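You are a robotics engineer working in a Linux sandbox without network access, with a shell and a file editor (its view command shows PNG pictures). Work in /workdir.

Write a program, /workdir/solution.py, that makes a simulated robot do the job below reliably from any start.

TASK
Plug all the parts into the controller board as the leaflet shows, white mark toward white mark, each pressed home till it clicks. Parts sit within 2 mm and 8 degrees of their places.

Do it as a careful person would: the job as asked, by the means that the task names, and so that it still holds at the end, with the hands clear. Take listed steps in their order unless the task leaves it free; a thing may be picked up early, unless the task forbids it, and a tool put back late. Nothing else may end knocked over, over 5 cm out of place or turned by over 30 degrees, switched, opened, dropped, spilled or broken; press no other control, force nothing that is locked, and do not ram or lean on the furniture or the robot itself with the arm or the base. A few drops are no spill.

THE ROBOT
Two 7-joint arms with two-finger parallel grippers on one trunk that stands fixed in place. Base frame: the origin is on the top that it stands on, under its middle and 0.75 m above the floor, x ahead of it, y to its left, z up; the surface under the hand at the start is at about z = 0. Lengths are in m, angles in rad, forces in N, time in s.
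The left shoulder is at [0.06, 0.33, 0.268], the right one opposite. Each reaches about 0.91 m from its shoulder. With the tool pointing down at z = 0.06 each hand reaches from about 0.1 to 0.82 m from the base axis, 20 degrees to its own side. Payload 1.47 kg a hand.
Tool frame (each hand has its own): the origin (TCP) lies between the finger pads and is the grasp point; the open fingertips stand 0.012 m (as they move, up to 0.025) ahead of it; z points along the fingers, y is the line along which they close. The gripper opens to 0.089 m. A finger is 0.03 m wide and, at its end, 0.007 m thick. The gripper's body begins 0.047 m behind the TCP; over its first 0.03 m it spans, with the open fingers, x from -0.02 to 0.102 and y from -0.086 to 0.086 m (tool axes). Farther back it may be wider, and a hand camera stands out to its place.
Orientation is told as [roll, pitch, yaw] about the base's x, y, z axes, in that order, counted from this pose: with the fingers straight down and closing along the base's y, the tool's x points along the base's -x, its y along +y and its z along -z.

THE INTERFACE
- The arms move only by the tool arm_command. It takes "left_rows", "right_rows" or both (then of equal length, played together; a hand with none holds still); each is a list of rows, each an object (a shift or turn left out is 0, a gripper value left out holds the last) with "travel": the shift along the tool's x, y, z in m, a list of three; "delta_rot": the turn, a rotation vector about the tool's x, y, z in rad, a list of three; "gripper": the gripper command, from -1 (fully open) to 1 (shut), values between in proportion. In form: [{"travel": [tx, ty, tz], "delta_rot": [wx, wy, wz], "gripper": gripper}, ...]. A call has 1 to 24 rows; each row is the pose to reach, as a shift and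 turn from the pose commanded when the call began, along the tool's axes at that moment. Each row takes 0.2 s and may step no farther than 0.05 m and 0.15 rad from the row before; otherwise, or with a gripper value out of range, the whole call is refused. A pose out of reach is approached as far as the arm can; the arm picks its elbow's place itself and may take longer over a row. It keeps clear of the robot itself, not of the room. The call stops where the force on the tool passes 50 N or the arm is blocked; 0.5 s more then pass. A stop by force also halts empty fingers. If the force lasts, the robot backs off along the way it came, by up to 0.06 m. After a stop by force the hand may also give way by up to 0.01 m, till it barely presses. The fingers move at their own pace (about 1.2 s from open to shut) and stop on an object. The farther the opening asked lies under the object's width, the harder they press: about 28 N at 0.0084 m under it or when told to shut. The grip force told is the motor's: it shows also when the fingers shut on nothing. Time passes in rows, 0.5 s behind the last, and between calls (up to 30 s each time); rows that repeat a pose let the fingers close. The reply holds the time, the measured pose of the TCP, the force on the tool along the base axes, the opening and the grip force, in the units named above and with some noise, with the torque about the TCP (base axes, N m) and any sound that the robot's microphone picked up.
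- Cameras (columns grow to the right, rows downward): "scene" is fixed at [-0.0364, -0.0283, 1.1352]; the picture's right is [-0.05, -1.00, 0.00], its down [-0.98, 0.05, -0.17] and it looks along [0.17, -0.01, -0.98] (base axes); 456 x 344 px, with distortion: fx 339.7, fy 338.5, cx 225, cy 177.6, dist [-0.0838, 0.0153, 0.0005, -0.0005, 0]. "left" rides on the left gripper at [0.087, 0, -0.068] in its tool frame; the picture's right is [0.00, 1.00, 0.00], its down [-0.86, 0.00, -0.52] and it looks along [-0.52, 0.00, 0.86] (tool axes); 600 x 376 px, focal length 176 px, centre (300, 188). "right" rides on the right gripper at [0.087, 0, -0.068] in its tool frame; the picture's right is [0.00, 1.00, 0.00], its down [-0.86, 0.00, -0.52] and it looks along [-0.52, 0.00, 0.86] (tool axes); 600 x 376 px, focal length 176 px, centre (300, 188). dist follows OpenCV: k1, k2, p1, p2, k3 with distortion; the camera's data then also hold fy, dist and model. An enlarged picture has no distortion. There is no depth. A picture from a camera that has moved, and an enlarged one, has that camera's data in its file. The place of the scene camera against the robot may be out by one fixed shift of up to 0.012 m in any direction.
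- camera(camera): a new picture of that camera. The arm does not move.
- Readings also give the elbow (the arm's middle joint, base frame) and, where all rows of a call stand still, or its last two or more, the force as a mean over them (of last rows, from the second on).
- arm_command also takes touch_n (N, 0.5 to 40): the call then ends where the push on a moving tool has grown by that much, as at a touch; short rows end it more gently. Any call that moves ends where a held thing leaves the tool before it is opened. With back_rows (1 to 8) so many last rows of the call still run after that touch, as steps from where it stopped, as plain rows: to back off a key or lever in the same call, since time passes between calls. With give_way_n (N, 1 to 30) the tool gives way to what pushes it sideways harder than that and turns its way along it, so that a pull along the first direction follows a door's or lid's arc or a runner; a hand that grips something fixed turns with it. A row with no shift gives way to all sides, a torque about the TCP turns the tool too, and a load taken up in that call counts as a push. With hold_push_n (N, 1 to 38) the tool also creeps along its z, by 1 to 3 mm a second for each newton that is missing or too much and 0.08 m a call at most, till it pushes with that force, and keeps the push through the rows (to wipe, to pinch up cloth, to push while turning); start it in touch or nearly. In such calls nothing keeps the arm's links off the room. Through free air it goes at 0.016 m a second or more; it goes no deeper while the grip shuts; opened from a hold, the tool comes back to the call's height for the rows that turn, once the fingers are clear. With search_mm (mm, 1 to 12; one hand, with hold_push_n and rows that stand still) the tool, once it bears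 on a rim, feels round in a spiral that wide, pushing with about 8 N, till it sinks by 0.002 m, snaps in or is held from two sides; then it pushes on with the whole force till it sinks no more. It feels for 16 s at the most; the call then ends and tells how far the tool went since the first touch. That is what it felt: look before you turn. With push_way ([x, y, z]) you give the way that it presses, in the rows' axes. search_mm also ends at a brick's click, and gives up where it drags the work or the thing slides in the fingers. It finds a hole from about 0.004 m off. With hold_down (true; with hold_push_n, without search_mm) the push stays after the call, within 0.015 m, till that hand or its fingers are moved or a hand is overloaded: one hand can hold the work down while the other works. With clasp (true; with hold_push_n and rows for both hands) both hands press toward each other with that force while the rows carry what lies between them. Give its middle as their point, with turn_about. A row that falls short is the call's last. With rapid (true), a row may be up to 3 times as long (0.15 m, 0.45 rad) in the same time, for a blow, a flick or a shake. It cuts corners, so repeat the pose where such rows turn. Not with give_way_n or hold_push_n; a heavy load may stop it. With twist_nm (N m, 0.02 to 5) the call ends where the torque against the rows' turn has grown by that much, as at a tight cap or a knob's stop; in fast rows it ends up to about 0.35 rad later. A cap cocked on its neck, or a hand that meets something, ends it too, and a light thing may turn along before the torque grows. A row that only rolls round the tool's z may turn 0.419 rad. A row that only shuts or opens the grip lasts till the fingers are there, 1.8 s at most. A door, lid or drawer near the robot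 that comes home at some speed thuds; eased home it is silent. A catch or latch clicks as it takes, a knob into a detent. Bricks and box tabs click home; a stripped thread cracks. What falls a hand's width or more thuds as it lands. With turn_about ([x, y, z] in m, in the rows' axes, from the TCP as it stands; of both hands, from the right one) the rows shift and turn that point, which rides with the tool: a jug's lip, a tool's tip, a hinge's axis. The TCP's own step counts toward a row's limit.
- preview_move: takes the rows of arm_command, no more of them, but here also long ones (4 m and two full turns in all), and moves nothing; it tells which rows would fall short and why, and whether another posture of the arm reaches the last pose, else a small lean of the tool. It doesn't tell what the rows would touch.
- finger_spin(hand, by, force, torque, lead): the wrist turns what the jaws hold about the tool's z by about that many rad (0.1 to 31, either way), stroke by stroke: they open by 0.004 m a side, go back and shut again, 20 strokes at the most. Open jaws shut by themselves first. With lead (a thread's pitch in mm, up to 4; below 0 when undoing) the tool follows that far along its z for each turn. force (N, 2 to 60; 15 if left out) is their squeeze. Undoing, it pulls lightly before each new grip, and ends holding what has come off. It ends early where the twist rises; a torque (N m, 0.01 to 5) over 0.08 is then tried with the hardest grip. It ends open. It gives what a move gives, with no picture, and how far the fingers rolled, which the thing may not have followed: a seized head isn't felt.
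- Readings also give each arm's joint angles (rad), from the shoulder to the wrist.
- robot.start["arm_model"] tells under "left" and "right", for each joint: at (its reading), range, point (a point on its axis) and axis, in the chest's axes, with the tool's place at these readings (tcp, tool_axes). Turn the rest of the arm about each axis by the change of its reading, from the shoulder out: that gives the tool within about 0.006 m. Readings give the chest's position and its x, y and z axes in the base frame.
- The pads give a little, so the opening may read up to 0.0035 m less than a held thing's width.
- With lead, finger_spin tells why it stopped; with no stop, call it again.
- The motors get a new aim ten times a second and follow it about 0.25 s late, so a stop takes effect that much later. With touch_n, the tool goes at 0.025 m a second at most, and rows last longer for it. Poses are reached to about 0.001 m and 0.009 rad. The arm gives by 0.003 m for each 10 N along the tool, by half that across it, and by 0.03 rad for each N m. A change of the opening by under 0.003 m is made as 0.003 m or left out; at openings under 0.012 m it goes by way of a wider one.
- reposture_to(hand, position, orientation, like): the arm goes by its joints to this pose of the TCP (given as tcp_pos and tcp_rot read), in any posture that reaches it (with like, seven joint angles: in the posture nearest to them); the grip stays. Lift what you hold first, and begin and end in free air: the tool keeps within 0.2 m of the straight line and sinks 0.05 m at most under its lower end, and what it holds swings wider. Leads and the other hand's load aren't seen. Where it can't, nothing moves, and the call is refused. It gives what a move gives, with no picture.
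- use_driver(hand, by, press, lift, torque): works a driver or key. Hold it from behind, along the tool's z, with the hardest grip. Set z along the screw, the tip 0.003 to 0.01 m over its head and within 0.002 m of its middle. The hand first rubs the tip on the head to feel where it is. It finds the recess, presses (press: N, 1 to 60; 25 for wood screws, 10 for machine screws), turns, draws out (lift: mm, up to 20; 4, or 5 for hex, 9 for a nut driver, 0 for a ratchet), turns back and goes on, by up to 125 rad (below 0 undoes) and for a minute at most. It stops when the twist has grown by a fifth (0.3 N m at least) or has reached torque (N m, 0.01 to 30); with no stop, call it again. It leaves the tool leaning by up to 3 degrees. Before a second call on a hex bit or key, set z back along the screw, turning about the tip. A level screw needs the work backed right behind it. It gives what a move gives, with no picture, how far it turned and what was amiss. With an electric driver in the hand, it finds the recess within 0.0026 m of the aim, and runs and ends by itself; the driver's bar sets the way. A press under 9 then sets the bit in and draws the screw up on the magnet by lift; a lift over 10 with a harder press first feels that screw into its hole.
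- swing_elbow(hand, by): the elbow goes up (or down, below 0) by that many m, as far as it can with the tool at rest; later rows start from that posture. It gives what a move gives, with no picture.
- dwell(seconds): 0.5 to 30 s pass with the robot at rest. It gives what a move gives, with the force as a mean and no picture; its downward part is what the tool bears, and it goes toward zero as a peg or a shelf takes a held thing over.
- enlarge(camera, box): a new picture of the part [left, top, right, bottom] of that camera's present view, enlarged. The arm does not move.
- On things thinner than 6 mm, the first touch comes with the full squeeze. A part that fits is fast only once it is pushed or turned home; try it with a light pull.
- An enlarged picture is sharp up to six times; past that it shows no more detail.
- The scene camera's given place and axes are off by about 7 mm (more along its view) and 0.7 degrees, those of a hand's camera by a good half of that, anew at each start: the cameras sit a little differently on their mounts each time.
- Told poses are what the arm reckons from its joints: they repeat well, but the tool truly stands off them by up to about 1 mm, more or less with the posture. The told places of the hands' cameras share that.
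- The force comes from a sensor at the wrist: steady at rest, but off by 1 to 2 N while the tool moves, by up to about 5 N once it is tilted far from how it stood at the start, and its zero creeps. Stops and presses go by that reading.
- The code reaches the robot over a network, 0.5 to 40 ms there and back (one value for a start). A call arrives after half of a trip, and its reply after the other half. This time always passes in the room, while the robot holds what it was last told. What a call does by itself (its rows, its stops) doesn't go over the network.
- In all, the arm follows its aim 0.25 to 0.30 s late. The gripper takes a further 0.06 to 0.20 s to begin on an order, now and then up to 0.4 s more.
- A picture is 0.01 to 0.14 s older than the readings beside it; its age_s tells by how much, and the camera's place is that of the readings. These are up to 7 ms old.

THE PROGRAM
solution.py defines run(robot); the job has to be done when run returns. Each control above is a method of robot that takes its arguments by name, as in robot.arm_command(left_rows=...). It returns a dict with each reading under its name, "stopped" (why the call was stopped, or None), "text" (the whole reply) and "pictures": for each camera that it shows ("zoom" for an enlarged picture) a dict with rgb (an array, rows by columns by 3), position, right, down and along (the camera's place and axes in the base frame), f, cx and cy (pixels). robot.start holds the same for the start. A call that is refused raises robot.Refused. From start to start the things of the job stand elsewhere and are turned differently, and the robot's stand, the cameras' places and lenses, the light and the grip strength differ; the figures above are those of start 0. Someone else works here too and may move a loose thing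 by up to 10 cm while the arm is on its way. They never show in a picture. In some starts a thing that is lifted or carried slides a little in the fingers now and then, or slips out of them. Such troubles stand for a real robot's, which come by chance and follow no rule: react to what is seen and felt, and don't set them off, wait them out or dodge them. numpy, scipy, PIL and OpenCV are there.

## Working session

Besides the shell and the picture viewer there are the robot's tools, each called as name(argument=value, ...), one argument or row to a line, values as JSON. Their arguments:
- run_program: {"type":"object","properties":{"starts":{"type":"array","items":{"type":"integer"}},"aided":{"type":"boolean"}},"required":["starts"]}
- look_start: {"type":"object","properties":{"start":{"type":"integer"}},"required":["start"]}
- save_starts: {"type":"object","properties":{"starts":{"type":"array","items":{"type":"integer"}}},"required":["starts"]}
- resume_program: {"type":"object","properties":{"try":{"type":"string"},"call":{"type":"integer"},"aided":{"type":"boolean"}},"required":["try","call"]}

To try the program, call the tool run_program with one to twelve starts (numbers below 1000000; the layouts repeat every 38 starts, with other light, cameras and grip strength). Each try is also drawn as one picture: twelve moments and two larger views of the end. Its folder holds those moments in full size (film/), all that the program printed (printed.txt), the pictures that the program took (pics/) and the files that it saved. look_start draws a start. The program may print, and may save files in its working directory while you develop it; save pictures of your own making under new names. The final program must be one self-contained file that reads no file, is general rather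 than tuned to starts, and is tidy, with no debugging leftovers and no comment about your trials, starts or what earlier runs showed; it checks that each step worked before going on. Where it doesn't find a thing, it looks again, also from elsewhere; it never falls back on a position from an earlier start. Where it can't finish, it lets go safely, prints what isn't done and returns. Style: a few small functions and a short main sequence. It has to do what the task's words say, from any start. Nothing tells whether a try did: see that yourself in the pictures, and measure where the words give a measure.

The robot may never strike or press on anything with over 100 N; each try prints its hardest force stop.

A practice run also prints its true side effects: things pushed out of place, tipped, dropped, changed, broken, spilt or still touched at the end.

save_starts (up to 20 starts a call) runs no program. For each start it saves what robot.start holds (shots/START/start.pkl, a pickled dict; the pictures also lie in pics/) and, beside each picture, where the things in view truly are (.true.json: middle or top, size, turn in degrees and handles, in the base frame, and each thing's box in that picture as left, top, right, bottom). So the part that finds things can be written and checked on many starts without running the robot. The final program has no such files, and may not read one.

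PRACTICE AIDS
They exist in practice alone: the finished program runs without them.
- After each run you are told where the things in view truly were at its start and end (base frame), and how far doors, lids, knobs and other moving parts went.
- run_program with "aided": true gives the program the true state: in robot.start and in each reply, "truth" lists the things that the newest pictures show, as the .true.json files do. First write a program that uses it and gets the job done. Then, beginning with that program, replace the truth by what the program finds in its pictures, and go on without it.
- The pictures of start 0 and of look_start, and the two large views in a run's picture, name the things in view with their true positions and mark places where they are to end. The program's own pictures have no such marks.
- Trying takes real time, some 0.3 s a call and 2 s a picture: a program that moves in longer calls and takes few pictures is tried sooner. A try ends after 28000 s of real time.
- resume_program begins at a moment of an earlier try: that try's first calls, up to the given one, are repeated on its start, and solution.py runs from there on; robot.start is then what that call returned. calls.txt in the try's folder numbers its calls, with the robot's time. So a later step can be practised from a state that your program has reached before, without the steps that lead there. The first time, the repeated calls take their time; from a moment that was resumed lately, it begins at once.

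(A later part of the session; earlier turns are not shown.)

```bash
cd /workdir && cat src/d_view.py src/e_find.py
```

```text
# ---------------------------------------------------------------- pictures and the board

class View:
    """A hand camera's picture; the camera's told place is corrected by the arm's calibration."""

    def __init__(self, arm, picture, rgb):
        self.arm, self.rgb, self.focal = arm, rgb, picture['f']
        self.centre = np.array([picture['cx'], picture['cy']]) - 0.5
        axes = Rotation.from_matrix(np.array([picture[name] for name in ('right', 'down', 'along')]).T)
        self.told = pose(picture['position'], axes.as_matrix())

    def camera(self):
        return self.told @ self.arm.mount

    def project(self, points):
        seen = apply(np.linalg.inv(self.camera()), points)
        return seen[..., :2] / np.maximum(seen[..., 2:], 0.01) * self.focal + self.centre

    def hit(self, pixels, height):
        """Where the rays of these pixels meet a level plane."""
        camera = self.camera()
        rays = (pixels - self.centre) / self.focal @ camera[:3, :2].T + camera[:3, 2]
        return camera[:3, 3] + rays * (height - camera[2, 3]) / np.minimum(rays[..., 2:], -0.01)

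    def sample(self, points):
        """The colours seen at a sheet of points; black outside the picture and behind the open gripper."""
        pixels = self.project(points).astype(np.float32)
        rgb = cv2.remap(cv2.GaussianBlur(self.rgb, (0, 0), 0.7), pixels, None, cv2.INTER_LINEAR)
        aside, down = np.abs(pixels[..., 0] - self.centre[0]) / self.focal, (pixels[..., 1] - self.centre[1]) / self.focal
        rgb[(down > 0.72) | (down > 0.12) & (aside > 0.26) & (aside < 0.38 + down)] = 0
        return rgb


MARKS = MM * np.array([(x, y, 0) for x, row in (
    (70.1, (110, 60, 5)), (6.2, (110, 60, 10)), (10.4, (-55, -110)), (-43.7, (110, 60)), (-45.3, (-22,)),
    (-97.4, (80,)), (-90.8, (-25, -95))) for y in row])
BOARD_SIZE, BOARD_TOP = np.array([0.22, 0.31]), 0.017


def find_marks(view, slack):
    """The pixels at the middles of white patches that measure 10 x 4 mm, give or take a share."""
    scale = view.focal / (view.camera()[2, 3] - BOARD_TOP)
    kernel = np.ones((int(0.006 * scale) * 2 + 1,) * 2, np.uint8)
    bright = cv2.morphologyEx(cv2.GaussianBlur(view.rgb, (0, 0), 0.7).min(2), cv2.MORPH_TOPHAT, kernel)
    peak = cv2.dilate(bright, np.ones((int(0.0012 * scale) * 2 + 3,) * 2, np.uint8))
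    _, labels, stats, _ = cv2.connectedComponentsWithStats(((bright > peak // 2) & (peak > 35)).astype(np.uint8))
    found = []
    for label, (left, top, width, height, area) in enumerate(stats):
        if area > 16 and max(width, height) < 0.025 * scale:
            pixels = np.argwhere(labels[top:top + height, left:left + width] == label)[:, ::-1] + (left, top)
            points = view.hit(pixels, BOARD_TOP)
            short, long = np.sqrt(12 * np.abs(np.linalg.eigvalsh(np.cov(points[:, :2].T))))
            if abs(short / 0.0046 - 1) < 0.12 + slack and abs(long / 0.0104 - 1) < slack:
                found.append(view.project(points.mean(0)))
    return np.array(found).reshape(-1, 2)


def match_marks(view, pixels, board):
    """Pair the found pixels with those of the board's marks that their sockets don't hide."""
    gaps = np.linalg.norm(view.hit(pixels, board[2, 3])[:, None] - apply(board, MARKS), axis=2)
    camera = apply(np.linalg.inv(board), view.camera()[:3, 3])
    found, marks = np.nonzero((gaps < 0.004) & (camera[0] < MARKS[:, 0] + 0.15 * camera[2]))
    return view, pixels[found], MARKS[marks]


def find_board(view, pixels):
    """The board's pose that puts the most of its marks on found ones, or None."""
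    seen, marks = view.hit(pixels, BOARD_TOP)[:, :2] @ [1, 1j], MARKS[:, :2] @ [1, 1j]
    a, b, c, d = np.indices((len(seen),) * 2 + (len(marks),) * 2).reshape(4, -1)
    spin = (seen[a] - seen[b]) / (marks[c] - marks[d] + 1e-9)
    likely = (c < d) & (np.abs(marks[c] - marks[d]) > 0.07) & (np.abs(np.abs(spin) - 1) < 0.12)
    spin, middle = spin[likely], (seen[a] - spin * marks[c])[likely]
    counts = [np.clip(1 - (np.abs(seen[:, None] - m - s * marks).min(0) / 0.003) ** 2, 0, 1).sum()
              for s, m in zip(spin, middle)]
    if max(counts, default=0) < 5.2:
        return None
    spin, middle, camera = spin[np.argmax(counts)], middle[np.argmax(counts)], view.camera()[:3, 3]
    return pose(camera + ((middle.real, middle.imag, BOARD_TOP) - camera) / abs(spin), turn(2, np.angle(spin)))


def nudged(frame, change):
    """A pose changed by (x, y, yaw)."""
    return pose(frame[:3, 3] + (*change[:2], 0), turn(2, change[2]) @ frame[:3, :3])


def mark_errors(matches, board):
    return np.concatenate([(view.hit(pixels, board[2, 3]) - apply(board, marks))[:, :2].ravel()
                           for view, pixels, marks in matches]) / (0.2 * MM)


def calibrate(arm, views, board):
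    """Fit the camera's mount and the board's pose to the marks in several views; give that pose, or None."""
    def errors(values):
        arm.mount = pose(values[:3], Rotation.from_rotvec(values[3:6]).as_matrix())
        return np.r_[mark_errors(matches, nudged(board, values[6:])), values[:3] / 0.008, values[3:6] / 0.015]

    values = np.zeros(9)
    for slack in (0.2, 0.1):
        sightings = [(view, find_marks(view, slack)) for view in views]
        matches = [match_marks(view, pixels, seen) for view, pixels in sightings
                   if (seen := find_board(view, pixels)) is not None]
        if len(matches) < 3:
            return None
        values = least_squares(errors, values, loss='soft_l1', x_scale=0.001).x
        errors(values)
    return nudged(board, values[6:])


def sight_board(view, board, point):
    """The board's pose corrected by the marks in a view, most by those near a point; None if they are too few."""
    def errors(values):
        return np.r_[weights * mark_errors([matched], nudged(board, values)), values[2] / 0.01]

    pixels = find_marks(view, 0.15)
    if (seen := find_board(view, pixels)) is not None:
        board = raised(seen, BOARD_TOP - seen[2, 3])
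    matched = match_marks(view, pixels, board)
    if len(matched[1]) < 2:
        return None
    weights = np.repeat(1 / np.hypot(1, np.linalg.norm(apply(board, matched[2]) - point, axis=1) / 0.05), 2)
    return nudged(board, least_squares(errors, np.zeros(3), loss='soft_l1', x_scale=0.001).x)


# ---------------------------------------------------------------- telling colours

def ramp(value, zero, one):
    return np.clip((value - zero) / (one - zero), 0, 1)


def disc(radius):
    return cv2.getStructuringElement(cv2.MORPH_ELLIPSE, (2 * radius + 1,) * 2)


def white_balance(view, board):
    """The camera's colour cast, taken from the grey tray on both sides of the board."""
    spots = grid(np.r_[-0.1:0.1:0.004], np.r_[-0.35:-0.17:0.004, 0.17:0.35:0.004], [-0.012])[:, :, 0]
    rgb = view.sample(apply(board, spots))
    grey = np.median(rgb[rgb.any(2)], axis=0)
    return grey / grey.mean()


def surround(values, grain):
    """The median of values from 0 to 1.7 over a hand's width round each point of a flat picture."""
    coarse = cv2.resize(np.uint8(150 * values), None, fx=grain / 0.005, fy=grain / 0.005, interpolation=cv2.INTER_AREA)
    return cv2.resize(cv2.medianBlur(coarse, 25), values.shape[::-1]) / np.float32(150)


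def read_colours(rgb, grain):
    """How much each point of a flat picture looks like each colour, like the tray and like the table (0 to 1)."""
    hue, saturation, value = cv2.split(cv2.cvtColor(rgb, cv2.COLOR_RGB2HSV))
    tinted, shown = ramp(saturation, 0.07, 0.15), value > 0
    as_tray = np.where(shown, value * (1 + 0.38 * tinted), np.median(value[shown]) if shown.any() else 0.5)
    light, chroma = np.maximum(surround(as_tray, grain), 0.15), np.sqrt(np.ptp(rgb ** 2.2, axis=2))
    bright, glaring = value / light, np.clip(0.95 / light, 1.06, 1.25)
    vivid = ramp(saturation, 0.1, 0.2) * ramp(saturation * bright, 0.04, 0.09)
    looks = {name: vivid * ramp(np.abs((hue - own + 180) % 360 - 180), 19, 9) for name, own in HUES.items()}
    looks['green'] *= np.maximum(ramp(saturation * bright, 0.25, 0.36), ramp(saturation, 0.4, 0.52))
    looks['green'] *= ramp(chroma / (surround(chroma, grain) + 0.01), 1.05, 1.3)
    looks['white'] = ramp(saturation, 0.18, 0.08) * ramp(bright, (1 + glaring) / 2, glaring)
    looks['black'] = ramp(bright, 0.85, 0.55) * ramp(saturation * bright, 0.09, 0.04)
    looks['tray'] = (1 - tinted) * ramp(bright, 0.55, 0.85) * (1 - looks['white'])
    looks['table'] = tinted * ramp(np.abs(hue - 142), 40, 25) * ramp(bright, 0.2, 0.35) * (1 - looks['green'])
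    for name, channel, operation in ('mark', rgb.min(2), cv2.MORPH_TOPHAT), ('hole', value, cv2.MORPH_BLACKHAT):
        looks[name] = ramp(cv2.morphologyEx(channel / light, operation, disc(int(0.0045 / grain))), 0.05, 0.25)
    return {name: share * shown for name, share in looks.items()} | {'shown': shown}


def colour_scores(looks):
    """What a point adds to a match if the part shows this or that of COLOURS there."""
    white, black, tray, table = (looks[name] for name in ('white', 'black', 'tray', 'table'))
    coloured, plain = np.max([looks[name] for name in HUES], axis=0), 0.3 * white - 0.7 * (tray + table)
    return np.stack([0 * white, *(1.4 * looks[name] - 0.4 * coloured + plain for name in HUES),
                     black - 0.6 * coloured - 0.7 * table - 0.35 * tray,
                     0.7 * white + 0.2 * black - 0.6 * coloured - 0.7 * table - 0.1 * tray,
                     *(coloured + plain + 2.6 * looks[name] - 0.8 for name in ('mark', 'hole'))]).astype(np.float32)


def edge_scores(rgb, grain):
    """What an outline adds to a match where it passes between two rows, and between two columns."""
    smooth = np.sqrt(cv2.GaussianBlur(rgb, (0, 0), max(0.3 * MM / grain, 0.6)))
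    steps = np.array([np.abs(np.roll(smooth, -1, axis) - smooth).max(2) for axis in (0, 1)]) * MM / grain
    shown = cv2.erode(np.uint8(rgb.any(2)), disc(3))
    return (steps / (np.hypot(*steps) + 0.05) - 0.2) * shown * 4 * MM / grain


# ---------------------------------------------------------------- matching shapes to pictures

def sheet(corner, shape, grain):
    """A level grid of points, rows along x and columns along y."""
    return corner + grain * grid(np.arange(shape[0]), np.arange(shape[1]), [0])[:, :, 0]


def flatten(view, corner, shape, grain):
    """A view laid flat on a level sheet, freed of its colour cast."""
    return (view.sample(sheet(corner, shape, grain)) / view.arm.cast / 255).astype(np.float32)


class Patch:
    """What one view shows round a point, laid flat at that point's height."""

    def __init__(self, view, point, grain, radius=0.056):
        self.eye, self.grain, self.corner = view.camera()[:3, 3], grain, point - (radius, radius, 0)
        self.shape = (int(2 * radius / grain),) * 2
        rgb = flatten(view, self.corner, self.shape, grain)
        self.areas, self.edges = colour_scores(read_colours(rgb, grain)), edge_scores(rgb, grain)
        self.weight = (grain / MM) ** 2 * (self.eye[2] - point[2]) / np.linalg.norm(self.eye - point)

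    def draw(self, kind, placed):
        """The number of the face that the part, so placed, shows at each point of a window, and that window."""
        rays = apply(placed, kind.corners) - self.eye
        flat = (self.eye + rays * (self.corner[2] - self.eye[2]) / rays[:, 2:] - self.corner)[:, :2] / self.grain
        low, high = np.clip([flat.min(0) - 2, flat.max(0) + 3], [[0], [1]], [[self.shape[0] - 1], [self.shape[0]]]).astype(int)
        canvas, flat = np.zeros(high - low, np.uint8), ((flat - low)[:, ::-1] * 16).astype(np.int32)
        eye = (self.eye - placed[:3, 3]) @ placed[:3, :3]
        facing = ((eye - kind.corners[kind.ends[:-1]]) * kind.normals).sum(1) >= 0
        for face in np.argsort(-np.abs(kind.levels - eye[2]), kind='stable'):
            if facing[face]:
                outline = cv2.convexHull(flat[kind.ends[face]:kind.ends[face + 1]])
                cv2.fillConvexPoly(canvas, outline, int(face) + 1, shift=4)
        return canvas, (slice(None), slice(low[0], high[0]), slice(low[1], high[1]))

    def score(self, kind, placed, edges=True):
        """What speaks for the part being so placed, less what speaks against it, in square mm."""
        canvas, window = self.draw(kind, placed)
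        total = np.take_along_axis(self.areas[window], kind.colours[canvas][None], 0).sum()
        if edges:
            across, along = self.edges[window]
            total += across[:-1][canvas[1:] != canvas[:-1]].sum() + along[:, :-1][canvas[:, 1:] != canvas[:, :-1]].sum()
        return self.weight * total - 30 * (placed[2, 2] < -0.7)


def refine(kind, patches, start, step, uneven=False, edges=True):
    """The best matching pose near a start, and its score; on uneven ground the part may also rise and lean."""
    middle = apply(start, kind.middle)

    def moved(values):
        x, y, yaw, z, *lean = np.r_[values, np.zeros(3)][:6] * MM
        return (pose(middle + (x, y, z), Rotation.from_rotvec(50 * np.r_[lean, yaw]).as_matrix()) @ pose(-middle) @ start)

    def cost(values):
        return 0.6 * (values[3:] ** 2).sum() - np.mean([patch.score(kind, moved(values), edges) for patch in patches])

    count = 6 if uneven else 3
    found = minimize(cost, np.zeros(count), method='Nelder-Mead', options={
        'initial_simplex': np.vstack([np.zeros(count), step * np.eye(count)]), 'xatol': step / 10, 'fatol': 10})
    return -found.fun, moved(found.x)


def match(kind, patches, spot, floor):
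    """The ways in which a part may rest with its telling colour over a spot: (score, pose), best first."""
    def spun(rest, over, count):
        rotations = turn(2, np.arange(count) * 2 * np.pi / count) @ rest
        return [kind.resting(rotation, *(over - rotation @ (kind.spot - kind.middle))[:2], floor) for rotation in rotations]

    def best_turns(rest, over):
        scores = [(sum(patch.score(kind, guess, False) for patch in patches), guess) for guess in spun(rest, over, 24)]
        return [guess for _, guess in distinct(kind, scores)]

    rough = []
    for rest in kind.rests:
        _, centred = refine(kind, patches, best_turns(rest, spot)[0], 4, edges=False)
        rough += [refine(kind, patches, guess, 2, edges=False) for guess in best_turns(rest, apply(centred, kind.spot))[:3]]
    fine = distinct(kind, [refine(kind, patches, placed, 1.5) for _, placed in sorted(rough, key=lambda entry: -entry[0])[:6]])
    return distinct(kind, fine + [refine(kind, patches, spun(placed[:3, :3], apply(placed, kind.spot), 2)[1], 2)
                                  for _, placed in fine[:2]])


def distinct(kind, matches):
    kept = []
    for score, placed in sorted(matches, key=lambda entry: -entry[0]):
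        if not any(kind.alike(placed, other) for _, other in kept):
            kept.append((score, placed))
    return kept


# ---------------------------------------------------------------- the map of the table

CORNER, CELLS = np.array([-0.15, -1.0, 0]), (1000, 2000)
TRAY_SIZE, TRAY_FLOOR, TRAY_RIM = np.array([0.277, 0.84]), 0.005, 0.009
HOLDERS = [(0, -0.2155), (-0.0845, -0.3645)]
ROBOT_FEET = [((0.06, 0.33), 0.075, 0.34), ((0.06, -0.33), 0.075, 0.34), ((-0.03, 0), 0.07, 1.0), ((0.03, 0), 0.055, 0.11)]


def cells(points):
    """The map's row and column under each point."""
    index = np.clip(np.rint((points[..., :2] - CORNER[:2]) / MM).astype(int), 0, np.subtract(CELLS, 1))
    return index[..., 0], index[..., 1]


def stamp(heights, points, height):
    """Raise the map to a height within the outline of some points."""
    outline = cv2.convexHull(np.c_[cells(points)[::-1]].astype(np.int32))
    left, top, width, depth = cv2.boundingRect(outline)
    window = heights[top:top + depth, left:left + width]
    np.maximum(window, cv2.fillConvexPoly(np.zeros_like(window), outline - (left, top), height), out=window)


def rectangle(frame, size, middle=(0, 0)):
    return apply(frame, np.c_[middle + np.array([(1, 1), (1, -1), (-1, -1), (-1, 1)]) * size / 2, np.zeros(4)])


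def find_tray(table, board):
    """The pose at which the tray's outline has the table's colour just outside it and not just inside."""
    def outline(size):
        corners = rectangle(np.eye(4), size)
        return np.linspace(corners, np.roll(corners, 1, axis=0), 60).reshape(-1, 3)

    def contrast(frame):
        return table[cells(apply(frame, outer))].mean() - table[cells(apply(frame, inner))].mean()

    outer, inner, tray = outline(TRAY_SIZE + 0.006), outline(TRAY_SIZE - 0.006), board
    for step, count in ((0.004, 6), (0.001, 3)):
        steps = step * np.arange(-count, count + 1)
        tray = max((nudged(tray, (x, y, 2 * yaw)) for x, y, yaw in product(steps, repeat=3)), key=contrast)
    return tray


def overview(view, height):
    """The colours that a view shows at each second cell of the map."""
    return read_colours(flatten(view, CORNER + height * UP, np.array(CELLS) // 2, 2 * MM), 2 * MM)


def map_ground(views, board):
    """The heights of all that is no part and not the board, and where table or tray lie open."""
    table = np.float32([cv2.resize(cv2.blur(overview(view, 0.004)['table'], (3, 3)), CELLS[::-1]) for view in views])
    tray = find_tray(table.mean(0), board)
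    heights = np.zeros(CELLS, np.float32)
    stamp(heights, rectangle(tray, TRAY_SIZE + 0.002), TRAY_RIM)
    level = cv2.morphologyEx(np.uint8(table.max(0) > 0.6), cv2.MORPH_OPEN, disc(4)) | (heights > 0)
    labels = cv2.connectedComponents(level)[1]
    level = cv2.morphologyEx(np.uint8(labels == labels[cells(tray[:3, 3])]), cv2.MORPH_CLOSE, disc(28))
    heights[cv2.erode(np.uint8(heights > 0), np.ones((15, 15), np.uint8)) > 0] = TRAY_FLOOR
    for holder in HOLDERS:
        stamp(heights, rectangle(tray, (0.013, 0.037), holder), 0.017)
    # What else stands on the table is taken for a steep slope that goes on rising away from the robot.
    standing = cv2.fillConvexPoly(np.zeros_like(level), cv2.convexHull(cv2.findNonZero(level)), 1) > level
    standing = cv2.morphologyEx(np.uint8(standing), cv2.MORPH_OPEN, disc(12))
    depth = cv2.distanceTransform(standing, cv2.DIST_L2, 3)
    far = cells(tray[:3, 3])[0]
    depth[far:] = np.maximum.accumulate(standing[far:]).cumsum(0)
    heights = np.maximum(heights, np.minimum(2 * MM * depth + 0.01 * (depth > 0), 0.28))
    for middle, radius, height in ROBOT_FEET:
        stamp(heights, middle + radius * turn(2, np.arange(24) * np.pi / 12)[:, :2, 0], height)
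    return heights, (level > 0) & (heights < 0.02)


def colour_spots(views, colours, allowed, height):
    """The middles of the blobs of some colours, where no view shows bare ground; steep views count most."""
    points = sheet(CORNER + height * UP, np.array(CELLS) // 2, 2 * MM)
    shares, total, bare = dict.fromkeys(colours, 0), 1e-6, 0
    for view in views:
        looks, rays = overview(view, height), view.camera()[:3, 3] - points
        weight = looks['shown'] * (rays[..., 2] / np.linalg.norm(rays, axis=2)) ** 4
        shares = {colour: share + weight * looks[colour] for colour, share in shares.items()}
        total, bare = total + weight, np.maximum(bare, cv2.erode(looks['table'] + looks['tray'], disc(1)))
    for colour, share in shares.items():
        blobs = cv2.GaussianBlur(share / total * (1 - 0.7 * bare), (0, 0), 3)
        peaks = np.argwhere((blobs == cv2.dilate(blobs, disc(9))) & (blobs > 0.12) & allowed[::2, ::2])
        for peak in sorted(peaks, key=lambda peak: -blobs[tuple(peak)])[:10]:
            near = tuple(np.clip(peak + grid(*[np.arange(-12, 13)] * 2).reshape(-1, 2), 0, np.subtract(blobs.shape, 1)).T)
            yield colour, np.average(points[near], 0, np.maximum(blobs[near] - blobs[tuple(peak)] / 2, 0))


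def nearest_patches(views, spot):
    """The patches round a spot of the three nearest views that show it."""
    clear = [view for view in views if view.sample(sheet(spot - (0.01, 0.01, 0), (2, 2), 0.02)).any(2).all()]
    clear.sort(key=lambda view: np.linalg.norm(view.camera()[:3, 3] - spot))
    return [Patch(view, spot, 0.7 * MM) for view in clear[:3]]


class Part:
    """A part as last seen, with the close views of it; its margin tells how much better that pose matched than others."""

    def __init__(self, kind, placed, margin=0):
        self.kind, self.pose, self.margin, self.patches = kind, placed, margin, []

    def middle(self):
        return apply(self.pose, self.kind.middle)

    def corners(self):
        return apply(self.pose, self.kind.corners)

    def near(self, other):
        return np.linalg.norm((self.middle() - other.middle())[:2]) < 0.024


def share_out(sightings, kinds):
    """One part for each of the listed kinds, so chosen among (score, part) that they match best in all."""
    sites = {}
    for score, part in sorted(sightings, key=lambda entry: -entry[0]):
        site = sites.setdefault(next((first for first in sites if part.near(first)), part), {})
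        site.setdefault(part.kind, (score, part))
    table = [[site.get(kind, (0, None)) for kind in kinds] for site in sites.values()]
    scores = np.reshape([[score for score, _ in row] for row in table], (len(table), len(kinds)))
    return [table[i][j][1] for i, j in zip(*linear_sum_assignment(-scores)) if scores[i, j]]


class Bench:
    """The map of what stands on the table, with the board and the parts as last seen."""

    def __init__(self, ground, level, board, seated):
        self.ground, self.level, self.seated, self.loose = ground, level, seated, []
        self.place(board)

    def place(self, board):
        self.board, self.fixed = board, self.ground.copy()
        stamp(self.fixed, rectangle(board, BOARD_SIZE), BOARD_TOP)
        for kind, x, y in SOCKETS:
            size = (0.017, 0.017) if kind is KNOB else kind.size[:2] + 0.005
            stamp(self.fixed, rectangle(board, size, (x * MM, y * MM)), BOARD_TOP + kind.rim)

    def plugged(self):
        return [Part(socket.kind, socket.seat(self.board)) for socket in self.seated]

    def heights(self, without=None):
        heights = self.fixed.copy()
        for part in self.loose + self.plugged():
            if part is not without:
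                stamp(heights, part.corners(), part.corners()[:, 2].max())
        return heights

    def ground_under(self, kind, placed, margin=0):
        """The heights under a part and a margin round it."""
        spots = kind.middle + (kind.size / 2 + margin) * grid(*[np.linspace(-1, 1, 15)] * 3).reshape(-1, 3)
        return self.fixed[cells(apply(placed, spots))]

    def uneven(self, part):
        """Whether a part may be leaning on something."""
        heights = self.ground_under(part.kind, part.pose, MM)
        return np.ptp(heights) > MM or heights.max() > BOARD_TOP + MM

    def identify(self, kind, patches, spot):
        """The part of this kind that the patches show best near a spot, and its score."""
        floor = min(np.percentile(self.ground_under(kind, pose(spot)), 30), 0.023)
        matches = match(kind, patches, spot, floor)
        if len(patches) > 1 and self.uneven(Part(kind, matches[0][1])):
            matches = distinct(kind, matches + [refine(kind, patches, placed, 2, True) for _, placed in matches[:4]])
        return matches[0][0], Part(kind, matches[0][1], matches[0][0] - matches[1][0])

    def sightings(self, views, kinds, allowed, height):
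        """The parts of these kinds, at about a height, that two or more views show and none denies: (score, part)."""
        for colour, spot in colour_spots(views, {kind.colour for kind in kinds}, allowed, height):
            patches = nearest_patches(views, spot)
            for kind in dict.fromkeys(kinds) if len(patches) > 1 else []:
                if kind.colour == colour:
                    score, part = self.identify(kind, patches, spot)
                    if score > 0.5 * kind.area and all(patch.score(kind, part.pose) > -0.1 * kind.area for patch in patches):
                        yield score, part

    def seek(self, views, first_views, first_board):
        """Find the parts that are not seated. Those that are missing round the board are sought on it, where
        sockets look much like parts; so only that counts which the first views of the board did not show."""
        kinds, on_board = [socket.kind for socket in SOCKETS if socket not in self.seated], self.fixed > self.ground
        found = list(self.sightings(views, kinds, self.level & ~on_board, 0.012))
        missing = Counter(kinds) - Counter(part.kind for part in share_out(found, kinds))
        for score, part in self.sightings(views, missing, on_board & (self.heights() == self.fixed), 0.033):
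            then = Part(part.kind, first_board @ np.linalg.inv(self.board) @ part.pose)
            score -= np.mean([patch.score(part.kind, then.pose) for patch in nearest_patches(first_views, then.middle())] or 0)
            if score > 0.5 * part.kind.area:
                found.append((score, part))
        self.loose = share_out([(score, part) for score, part in found if not any(map(part.near, self.plugged()))], kinds)

    def inspect(self, part, view):
        """Fit a part anew with one more close view; tell whether that view shows it."""
        spot = apply(part.pose, part.kind.spot)
        part.patches = [Patch(view, spot, 0.4 * MM), *part.patches[:3]]
        seen = self.identify(part.kind, part.patches, spot)[1]
        score, part.pose = refine(part.kind, part.patches[:1], seen.pose, 1)
        part.margin = seen.margin
        return score > 0.5 * part.kind.area

    def doubtful(self, part):
        """Whether a part needs another close view, from elsewhere."""
        return len(part.patches) < (3 if part.margin < 25 else 2 if self.uneven(part) else 1)
```

```bash
cd /workdir && cat src/f_plan.py src/g_arm.py
```

```text
# ---------------------------------------------------------------- room for the arms

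OPEN, PLAY, HOVER = 0.089, 0.005, 0.08
# One finger, from the middle of its tip's inner edge, and the rest of the hand, in the tool's axes (mm).
FINGER = MM * np.vstack([shell((-15, 0, -38), (15, 7, 0), 5), shell((-8, 7, -38), (8, 13, -10), 7),
                         shell((-18, 0, -72), (18, 42, -38), 11)])
BODY = MM * np.vstack([shell(low, high, 16) for low, high in (
    ((-32, -54, -80), (32, 54, -43)), ((-62, -54, -155), (41, 54, -78)), ((32, -18, -105), (102, 18, -57)),
    ((102, -18, -105), (115, 18, -70)), ((-48, -48, -290), (48, 48, -155)))])


def reach(opening):
    """How far the fingertips stand ahead of the TCP."""
    return 0.0252 - 2.6 * (opening - 0.018) ** 2


def fingers(*openings):
    one = np.vstack([FINGER + (0, opening / 2, reach(opening)) for opening in openings])
    return np.vstack([one, one * (1, -1, 1)])


def strain(joints, before):
    """How awkward postures are: twisted, stretched, folded, near the joints' limits or far from the one before."""
    margins, change = np.minimum(joints - JOINT_LOW, JOINT_HIGH - joints), np.abs(joints - before)
    elbow, wrist = joints[:, 3], joints[:, 5]
    return (joints ** 2 @ (0.1, 0, 0.4, 0, 0.4, 0, 0) + 2 * (np.maximum(0.6 - margins, 0) ** 2).sum(1)
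            + 8 * np.maximum(1.2 - elbow, 0) ** 2 + 8 * np.maximum(elbow - 2.7, 0) + 2 * np.maximum(0.3 - wrist, 0) ** 2
            + 0.2 * change[:, :6].max(1) + 0.06 * change[:, 6])


def pieces(side, start, end):
    """The postures that part a move by the joints into pieces in which the tool neither strays nor sags much."""
    tcp = forward(side, np.linspace(start, end, 12))[2]
    stray = np.linalg.norm(tcp - np.linspace(tcp[0], tcp[-1], 12), axis=1).max()
    if stray < 0.15 and tcp[:, 2].min() > tcp[[0, -1], 2].min() - 0.03:
        return [end]
    return pieces(side, start, (start + end) / 2) + pieces(side, (start + end) / 2, end)


def tucked(side, joints):
    """The posture that points the same way as this one, with the hand drawn in and up."""
    x, y, _ = forward(side, joints)[1] - SHOULDER[side]
    return np.array([np.arctan2(y, x) * JOINT_SIGN[side][0], -0.2, 0, 1.8, 0, 1.8, joints[6]])


class Room:
    """What a map of heights leaves free for the fingers, the hand and the forearm."""

    def __init__(self, heights):
        self.near, self.wide = cv2.dilate(heights, disc(2)), cv2.dilate(heights, disc(6))
        self.far = cv2.dilate(heights, np.ones((101, 101), np.uint8))

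    @staticmethod
    def above(heights, points):
        return (points[..., 2] - heights[cells(points)]).min(-1)

    def gaps(self, tool, *openings):
        """How far the hand could still sink: if it is placed well, and if it is some mm off to a side."""
        tips, body = apply(tool, fingers(*openings)), self.above(self.wide, apply(tool, BODY))
        return min(self.above(self.near, tips), body), min(self.above(self.wide, tips), body - 0.005)

    def forearm_clear(self, side, joints):
        elbow, wrist, _, _ = forward(side, joints)
        forearm = np.linspace(elbow, wrist, 10, axis=-2)
        from_other = np.linalg.norm((forearm - SHOULDER[side] * (1, -1, 1))[..., :2], axis=-1).min(-1)
        return (self.above(self.far, forearm) > 0.06) & (from_other > 0.22)

    def postures(self, side, tool):
        joints = inverse(side, tool)
        return joints[self.forearm_clear(side, joints)]

    def passable(self, side, start, end, points):
        """Whether the arm, with these points of the tool, goes by its joints from one posture to another in free air."""
        path = np.linspace(start, end, 30)
        _, _, tcp, axes = forward(side, path)
        gaps = self.above(self.wide, tcp[:, None] + points @ axes.transpose(0, 2, 1))
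        return gaps.min() > min(0.02, *gaps[[0, -1]] - 2 * MM) and self.forearm_clear(side, path[3:-3]).all()


# ---------------------------------------------------------------- planning

# A grip holds the part at a pose in the tool's frame. A step carries it so to a goal: its seat, or a free spot.
Grip = namedtuple('Grip', 'cost arm joints hold width')
Step = namedtuple('Step', 'cost grip goal seats')


def squeeze(skin):
    """Where the pads meet a part, given by its points from between the fingertips: (extent, middle, width)."""
    aside, ahead = np.abs(skin[:, 0]) - 0.015, skin[:, 2]
    may, surely = skin[(aside < 1.5 * MM) & (ahead < 1.5 * MM), 1], skin[(aside < -MM) & (ahead < -MM)]
    touched = [surely[np.abs(surely[:, 1] - end) < 0.3 * MM] for end in (may.min(initial=1), may.max(initial=-1))]
    if min(map(len, touched)) == 0:
        return 0, None, None
    extent = min(np.ptp(points, axis=0).sum() for points in touched)
    return extent, np.mean([points.mean(0) for points in touched], axis=0), np.ptp(may)


def squared(rotation):
    """A part's turn with that of its axes set plumb that is nearest to it."""
    axis = np.argmax(np.abs(rotation[2]))
    top = rotation[:, axis] * np.sign(rotation[2, axis])
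    return Rotation.from_rotvec(np.cross(top, UP)).as_matrix() @ rotation


def flips(kind, placed):
    """How often a part has to be tipped over before it can be seated; a fuse is seated straight from its side."""
    return max(int(1.5 - np.clip(placed[2, 2] / 1.4, -0.51, 0.51)) - (kind in FUSES), 0)


def cheapest(steps):
    return min(filter(None, steps), key=lambda step: step.cost, default=None)


class Planner:
    """Finds the next step toward seating a part in a socket."""

    def __init__(self, bench, arms, part, socket, barred):
        self.bench, self.arms, self.part, self.kind, self.socket, self.barred = bench, arms, part, part.kind, socket, barred
        self.heights = bench.heights(without=part)
        self.room = Room(self.heights)

    def effort(self, arm, tool, before):
        """What it costs an arm to come down to a pose, infinite if it can't or has failed there, and the posture."""
        low, high = self.room.postures(arm.side, tool), self.room.postures(arm.side, raised(tool, HOVER))
        if not (len(low) and len(high)) or any(arm is other and close(tool, failed, 0.02, 0.2) for other, failed in self.barred):
            return np.inf, None
        joints = low[np.argmin(strain(low, before))]
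        far = max(np.linalg.norm((tool[:3, 3] - SHOULDER[arm.side])[:2]) - 0.5, 0)
        return (strain(low, before).min() + strain(high, joints).min()) / 2 + 4 * far, joints

    def placings(self, placed, rotation, across):
        """Good places for the hand, so turned, round a part: (cost, tool pose, width)."""
        kind, lying = self.kind, abs(placed[2, 2]) < 0.7
        middle, skin = apply(placed, kind.middle), apply(placed, kind.skin)
        span, tilt = np.ptp(skin @ rotation[:, 1]), np.arccos(np.clip(-rotation[2, 2], -1, 1))
        for offset in MM * (np.arange(-18, 19, 3) if lying else np.arange(-12, 13, 6)):
            tool = pose(middle + offset * across - reach(span) * rotation[:, 2], rotation)
            gap, safe_gap = self.room.gaps(tool, span, span + 2 * PLAY)
            over_foot = middle[2] - 0.015 * np.sin(tilt) - skin[:, 2].min()
            for lift in {max(1.5 * MM - gap, height * MM - over_foot) for height in ([2] if lying else [4, 6.5, 9, 11.5, 14])}:
                tips = middle + offset * across + lift * UP
                extent, touch, width = squeeze((skin - tips) @ rotation)
                if extent > 0.004:
                    touch = tips + rotation @ touch
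                    lever = np.linalg.norm(np.cross(touch - middle, rotation[:, 1]))
                    cost = 4 * ramp(extent, 0.024, 0) + 80 * lever + 1.5 * ramp(safe_gap + lift, MM, -0.002)
                    yield cost, raised(tool, lift) @ pose((0, (touch - tips) @ rotation[:, 1], 0)), width

    def grips(self, placed):
        """The ways to take a part with the hand clear of all else, best first."""
        axes, found = placed[:3, :3], []
        plumb = np.argmax(np.abs(axes[2]))
        down, count = -np.sign(axes[2, plumb]) * axes[:, plumb], 12 if self.kind.round and plumb == 2 else 4
        tilts = (0, 20, 40) if placed[2, 2] > 0.7 else (0, 15, 30, 37, 45, 52, 60)
        for spin, tilt in product(range(count), {*tilts, *np.negative(tilts)}):
            closing = Rotation.from_rotvec(down * 2 * np.pi * spin / count).apply(axes[:, plumb - 1])
            straight = np.c_[np.cross(closing, down), closing, down]
            rotation = straight @ turn(1, np.radians(tilt))
            for cost, tool, width in sorted(self.placings(placed, rotation, straight[:, 0]), key=lambda entry: entry[0])[:7]:
                for arm in self.arms if self.room.gaps(raised(tool, HOVER), OPEN)[1] > 0.015 else []:
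                    effort, joints = self.effort(arm, tool, arm.joints)
                    effort += 0.3 * arm.parked() - 1.5 * arm.hovers(tool)
                    found.append(Grip(cost + effort, arm, joints, np.linalg.inv(tool) @ placed, width))
        return sorted((grip for grip in found if grip.cost < np.inf), key=lambda grip: grip.cost)

    def seatings(self, placed):
        """The steps that carry a part straight to its seat."""
        for grip, spin in product(self.grips(placed), range(self.kind.turns)):
            seat = self.socket.seat(self.bench.board) @ pose(rotation=turn(2, 2 * np.pi * spin / self.kind.turns))
            tool = seat @ np.linalg.inv(grip.hold)
            tilt, facing = np.arccos(np.clip(-tool[2, 2], -1, 1)), abs(tool[:3, 1] @ self.bench.board[:3, 1])
            beyond = (apply(tool, CAMERA) - seat[:3, 3]) @ self.bench.board[:3, 0]
            if tilt < (1.1 if self.kind in FUSES else 0.4) and beyond < 0.03:
                gap, safe_gap = self.room.gaps(tool, grip.width, grip.width + 2 * PLAY)
                if gap > -0.004:
                    cost = 2 * ramp(gap, 0, -0.004) + ramp(safe_gap, 0, -0.01) + 4 * tilt - 0.3 * facing
                    yield Step(grip.cost + cost + self.effort(grip.arm, tool, grip.joints)[0], grip, seat, True)

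    def spots(self, placed):
        """Level places with room round them, well apart: (cost, point)."""
        room = MM * cv2.distanceTransform(np.uint8(self.bench.level & (self.heights < TRAY_RIM - MM)), cv2.DIST_L2, 3)
        points = sheet(np.array([0.1, -0.65, 0]), (45, 130), 0.01).reshape(-1, 3)
        points = points[room[cells(points)] > np.linalg.norm(self.kind.size[:2]) / 2 + 0.015]
        points[:, 2] = self.heights[cells(points)]
        ends = placed[:3, 3], self.socket.seat(self.bench.board)[:3, 3]
        costs = 60 * np.maximum(0.06 - room[cells(points)], 0) + sum(np.linalg.norm(points - end, axis=1) for end in ends)
        kept = []
        for index in np.argsort(costs):
            if all(np.linalg.norm(points[index] - other) > 0.05 for _, other in kept):
                kept.append((costs[index], points[index]))
        return kept[:24]

    def set_downs(self, placed, tip_over):
        """The steps that carry a part to a free spot, as it rests or tipped a quarter turn toward upright."""
        ways = {}
        for grip in self.grips(placed):
            held = np.linalg.inv(grip.hold)
            for quarter in (1, -1) if tip_over else (0,):
                rest = squared(placed[:3, :3] @ Rotation.from_rotvec(held[:3, 1] * quarter * np.pi / 2).as_matrix())
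                tool = self.kind.resting(rest, 0, 0, 0) @ held
                if (not tip_over or rest[2, 2] > placed[2, 2] + 0.5) and apply(tool, np.vstack([fingers(grip.width), BODY]))[:, 2].min() > 1.5 * MM:
                    tilt = np.arccos(np.clip(-tool[2, 2], -1, 1))
                    ways.setdefault((grip.arm, held[:3, :3].round(2).tobytes()), (grip.cost + tilt * (1 if tip_over else 3), grip, rest))
        for (cost, grip, rest), (spot_cost, spot) in product(sorted(ways.values(), key=lambda way: way[0])[:6], self.spots(placed)):
            for yaw in np.arange(12) * np.pi / 6:
                goal = self.kind.resting(turn(2, yaw) @ rest, *spot)
                tool = goal @ np.linalg.inv(grip.hold)
                gap, safe_gap = self.room.gaps(tool, grip.width + 2 * PLAY)
                if gap > MM:
                    cramped = 2 * ramp(safe_gap, MM, -0.005) + goal[0, 2]
                    yield Step(cost + spot_cost + cramped + self.effort(grip.arm, tool, grip.joints)[0], grip, goal, False)

    def first_step(self, placed, set_downs):
        """The best first step of a way to seat the part with so many set-downs between, at that way's cost; or None."""
        steps = self.set_downs(placed, flips(self.kind, placed) == set_downs) if set_downs else self.seatings(placed)
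        tried, best = [], None
        for step in sorted((step for step in steps if step.cost < np.inf), key=lambda step: step.cost):
            if step.seats:
                return step
            if len(tried) == 8 or best and best.cost < step.cost + 3 + 5 * set_downs:
                break
            if not any(close(step.goal, goal, 0.1, 0.7) for goal in tried):
                tried.append(step.goal)
                if after := self.first_step(step.goal, set_downs - 1):
                    best = cheapest([best, step._replace(cost=step.cost + 2.5 + after.cost)])
        return best

    def plan(self):
        """The next step by the shortest way or, if that is awkward, by one with another set-down; or None."""
        needed = max(flips(self.kind, self.part.pose), self.bench.uneven(self.part))
        best = self.first_step(self.part.pose, needed)
        if not best or best.cost > 8 + 4 * needed:
            best = cheapest([best, self.first_step(self.part.pose, needed + 1)])
        return best


# ---------------------------------------------------------------- moving an arm

class Trouble(Exception):
    """A step did not go as planned."""


class Lost(Trouble):
    """Something is not where it was last seen."""


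class Barred(Trouble):
    """An arm can't get to a pose; the arguments are the arm and that pose."""


class Arm:
    """One arm with its hand and its camera; it keeps the points of what it holds, and whether it has heard a click."""

    def __init__(self, robot, side):
        self.robot, self.side, self.sign = robot, side, SIDES[side]
        self.mount, self.cast, self.load, self.clicked = np.eye(4), None, [], False
        self.home = viewpoint((0.2, 0.6 * self.sign, 0.47), 0.6 * self.sign, 0.2)
        self.note(robot.start)
        picture = robot.start['pictures'][side]
        self.lens = View(self, picture, picture['rgb'])
        self.eye = np.linalg.inv(self.tool) @ self.lens.told

    def note(self, reply):
        rotation = Rotation.from_euler('xyz', reply[f'{self.side}_tcp_rot']).as_matrix() @ DOWN
        self.tool = pose(reply[f'{self.side}_tcp_pos'], rotation)
        self.joints, self.width = np.array(reply[f'{self.side}_joint angles']), reply[f'{self.side}_grip_width']
        self.clicked |= 'snap' in reply['text']
        if len(self.load) and ('left the tool' in reply['text'] or self.empty()):
            self.load = []
            raise Lost('a part has slipped out of the fingers')
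        return reply['stopped']

    def empty(self):
        return self.width < 0.004

    def parked(self):
        return close(self.tool, self.home, 0.02, 0.2)

    def hovers(self, tool):
        return close(self.tool, raised(tool, HOVER), 0.02, 0.3)

    def rows(self, target, stride=0.03):
        """The rows of a straight move."""
        change = np.linalg.inv(self.tool) @ target
        shift, spin = change[:3, 3], rotvec(change[:3, :3])
        count = min(int(max(np.linalg.norm(shift) / stride, np.linalg.norm(spin) / 0.1)) + 1, 24)
        return [{'travel': (shift * share).tolist(), 'delta_rot': (spin * share).tolist()}
                for share in np.arange(1, count + 1) / count]

    def command(self, rows, **options):
        return self.note(self.robot.arm_command(**{f'{self.side}_rows': rows}, **options))

    def move(self, target, stride=0.03, **options):
        return self.command(self.rows(target, stride), **options)

    def reaches(self, target):
        return 'fall short' not in self.robot.preview_move(**{f'{self.side}_rows': self.rows(target)})['text']

    def grip(self, opening):
        return self.command([{'gripper': 1 - 2 * min(opening / OPEN, 1)}])

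    def rest(self, seconds=0.5):
        return self.note(self.robot.dwell(seconds=seconds))

    def route(self, room, tool, lift, refused):
        """Postures that lead through free air to so far over a pose, ending in one that suits going down to it."""
        def untried(joints):
            return all(np.abs(joints - other).max() > 0.3 for other in refused)

        def best(target, near, pull=20):
            joints = np.reshape(list(filter(untried, room.postures(self.side, target))), (-1, 7))
            return list(joints[np.argsort(strain(joints, near) + pull * np.abs(joints - near).max(1))[:1]])

        def seconds(start, end):
            stops = pieces(self.side, start, end)
            free = all(map(untried, stops)) and room.passable(self.side, start, end, points)
            return len(stops) + np.abs(end - start).max() if free else np.inf

        points = np.vstack([BODY, fingers(self.width), *self.load])
        for goal in [joints for low in best(tool, self.joints, 0) for joints in best(raised(tool, lift), low)]:
            over = [joints for near, low in ((self.joints, self.tool), (goal, raised(tool, lift)))
                    for height in (0.06, 0.15) for joints in best(raised(low, height), near)]
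            drawn_in = [joints + share * (tucked(self.side, joints) - joints)
                        for joints in np.linspace(self.joints, goal, 3) for share in (0.15, 0.4, 1)]
            nodes = [self.joints, *over, *drawn_in, goal]
            times = [[seconds(start, end) if i < j else 0 for j, end in enumerate(nodes)] for i, start in enumerate(nodes)]
            _, before = dijkstra(times, directed=False, indices=0, return_predecessors=True)
            path = [len(nodes) - 1]
            while path[0] > 0:
                path.insert(0, before[path[0]])
            if path[0] == 0:
                return [joints for i, j in pairwise(path) for joints in pieces(self.side, nodes[i], nodes[j])]
        raise Barred(self, tool)

    def travel(self, room, tool, lift=0):
        """Go by the joints to a pose, or to so far over it; where the robot refuses a way, try another."""
        refused = []
        while len(refused) < 8:
            stops = self.route(room, tool, lift, refused)
            try:
                for joints in stops:
                    self.reposture(raised(tool, lift) if joints is stops[-1] else pose(*forward(self.side, joints)[2:]), joints)
                return
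            except self.robot.Refused:
                refused.append(joints)
        raise Barred(self, tool)

    def reposture(self, tool, joints):
        angles = Rotation.from_matrix(tool[:3, :3] @ DOWN).as_euler('xyz')
        reply = self.robot.reposture_to(hand=self.side, position=tool[:3, 3].tolist(), orientation=angles.tolist(), like=joints.tolist())
        if self.note(reply):
            raise Lost(reply['stopped'])

    def enlarged(self, left, top, zoom):
        height, width = np.floor_divide(self.lens.rgb.shape[:2], zoom)
        box = [int(edge) for edge in (left, top, left + width, top + height)]
        return self.robot.enlarge(camera=self.side, box=box)['pictures']['zoom']

    def look(self, point, zoom):
        """An enlarged view round a point."""
        self.rest()
        self.lens.told, size = self.tool @ self.eye, np.array(self.lens.rgb.shape[1::-1])
        picture = self.enlarged(*np.clip(self.lens.project(point) - size / zoom / 2, 0, size - size // zoom), zoom)
        return View(self, picture, picture['rgb'])

    def scan(self, zoom, rows):
        """A sharp wide view, put together from rows of enlarged pictures that are brought to one exposure."""
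        def evened(tile, row, column):
            gain = whole[row * height:(row + 1) * height, column * width:(column + 1) * width].mean((0, 1)) / tile.mean((0, 1))
            return np.uint8(np.minimum(tile * gain, 255))

        self.rest(0.7)
        whole = self.robot.camera(camera=self.side)['pictures'][self.side]['rgb']
        height, width = np.floor_divide(whole.shape[:2], zoom)
        tiles = [[self.enlarged(column * width, row * height, zoom) for column in range(zoom)] for row in range(rows)]
        return View(self, tiles[0][0], np.vstack([np.hstack([evened(tile['rgb'], i, j) for j, tile in enumerate(row)])
                                                  for i, row in enumerate(tiles)]))

    def push(self, force, **options):
        """Push straight down with a force, unless the click has come."""
        if not self.clicked:
            self.command([{}] * 6, hold_push_n=force, push_way=(-self.tool[2, :3]).tolist(), **options)

    def caught(self):
        """Whether the held part is stopped when it is moved a little forward and back."""
        start = self.tool
        stops = [self.move(pose((shift, 0, 0)) @ start, 0.001, touch_n=4) for shift in (0.0025, -0.0025)]
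        self.move(start)
        return all(stops)

    def insert(self, tool, depth):
        """Feel the held part into a socket of this depth and push it; tell whether it is in."""
        for _ in range(2):
            if self.move(raised(tool, depth + 0.004), touch_n=5):
                break
            self.rest()
        if (self.tool - tool)[2, 3] > depth + 0.008:
            raise Lost('something is in the way')
        self.move(raised(tool, -0.003), 0.0015, touch_n=4)
        if (self.tool - tool)[2, 3] > 0.002:
            self.push(26, search_mm=3)
        self.push(26)
        return self.clicked or self.caught()

    def rise(self, height):
        """Go straight up to a height, and open the fingers there."""
        rows = self.rows(raised(self.tool, max(height - self.tool[2, 3], 0)))
        self.command([*rows, rows[-1] | {'gripper': -1}])

    def let_go(self):
        """Open the fingers a little and rise clear."""
        self.load = []
        self.grip(self.width + 2 * PLAY)
        self.rise(self.tool[2, 3] + HOVER)
```

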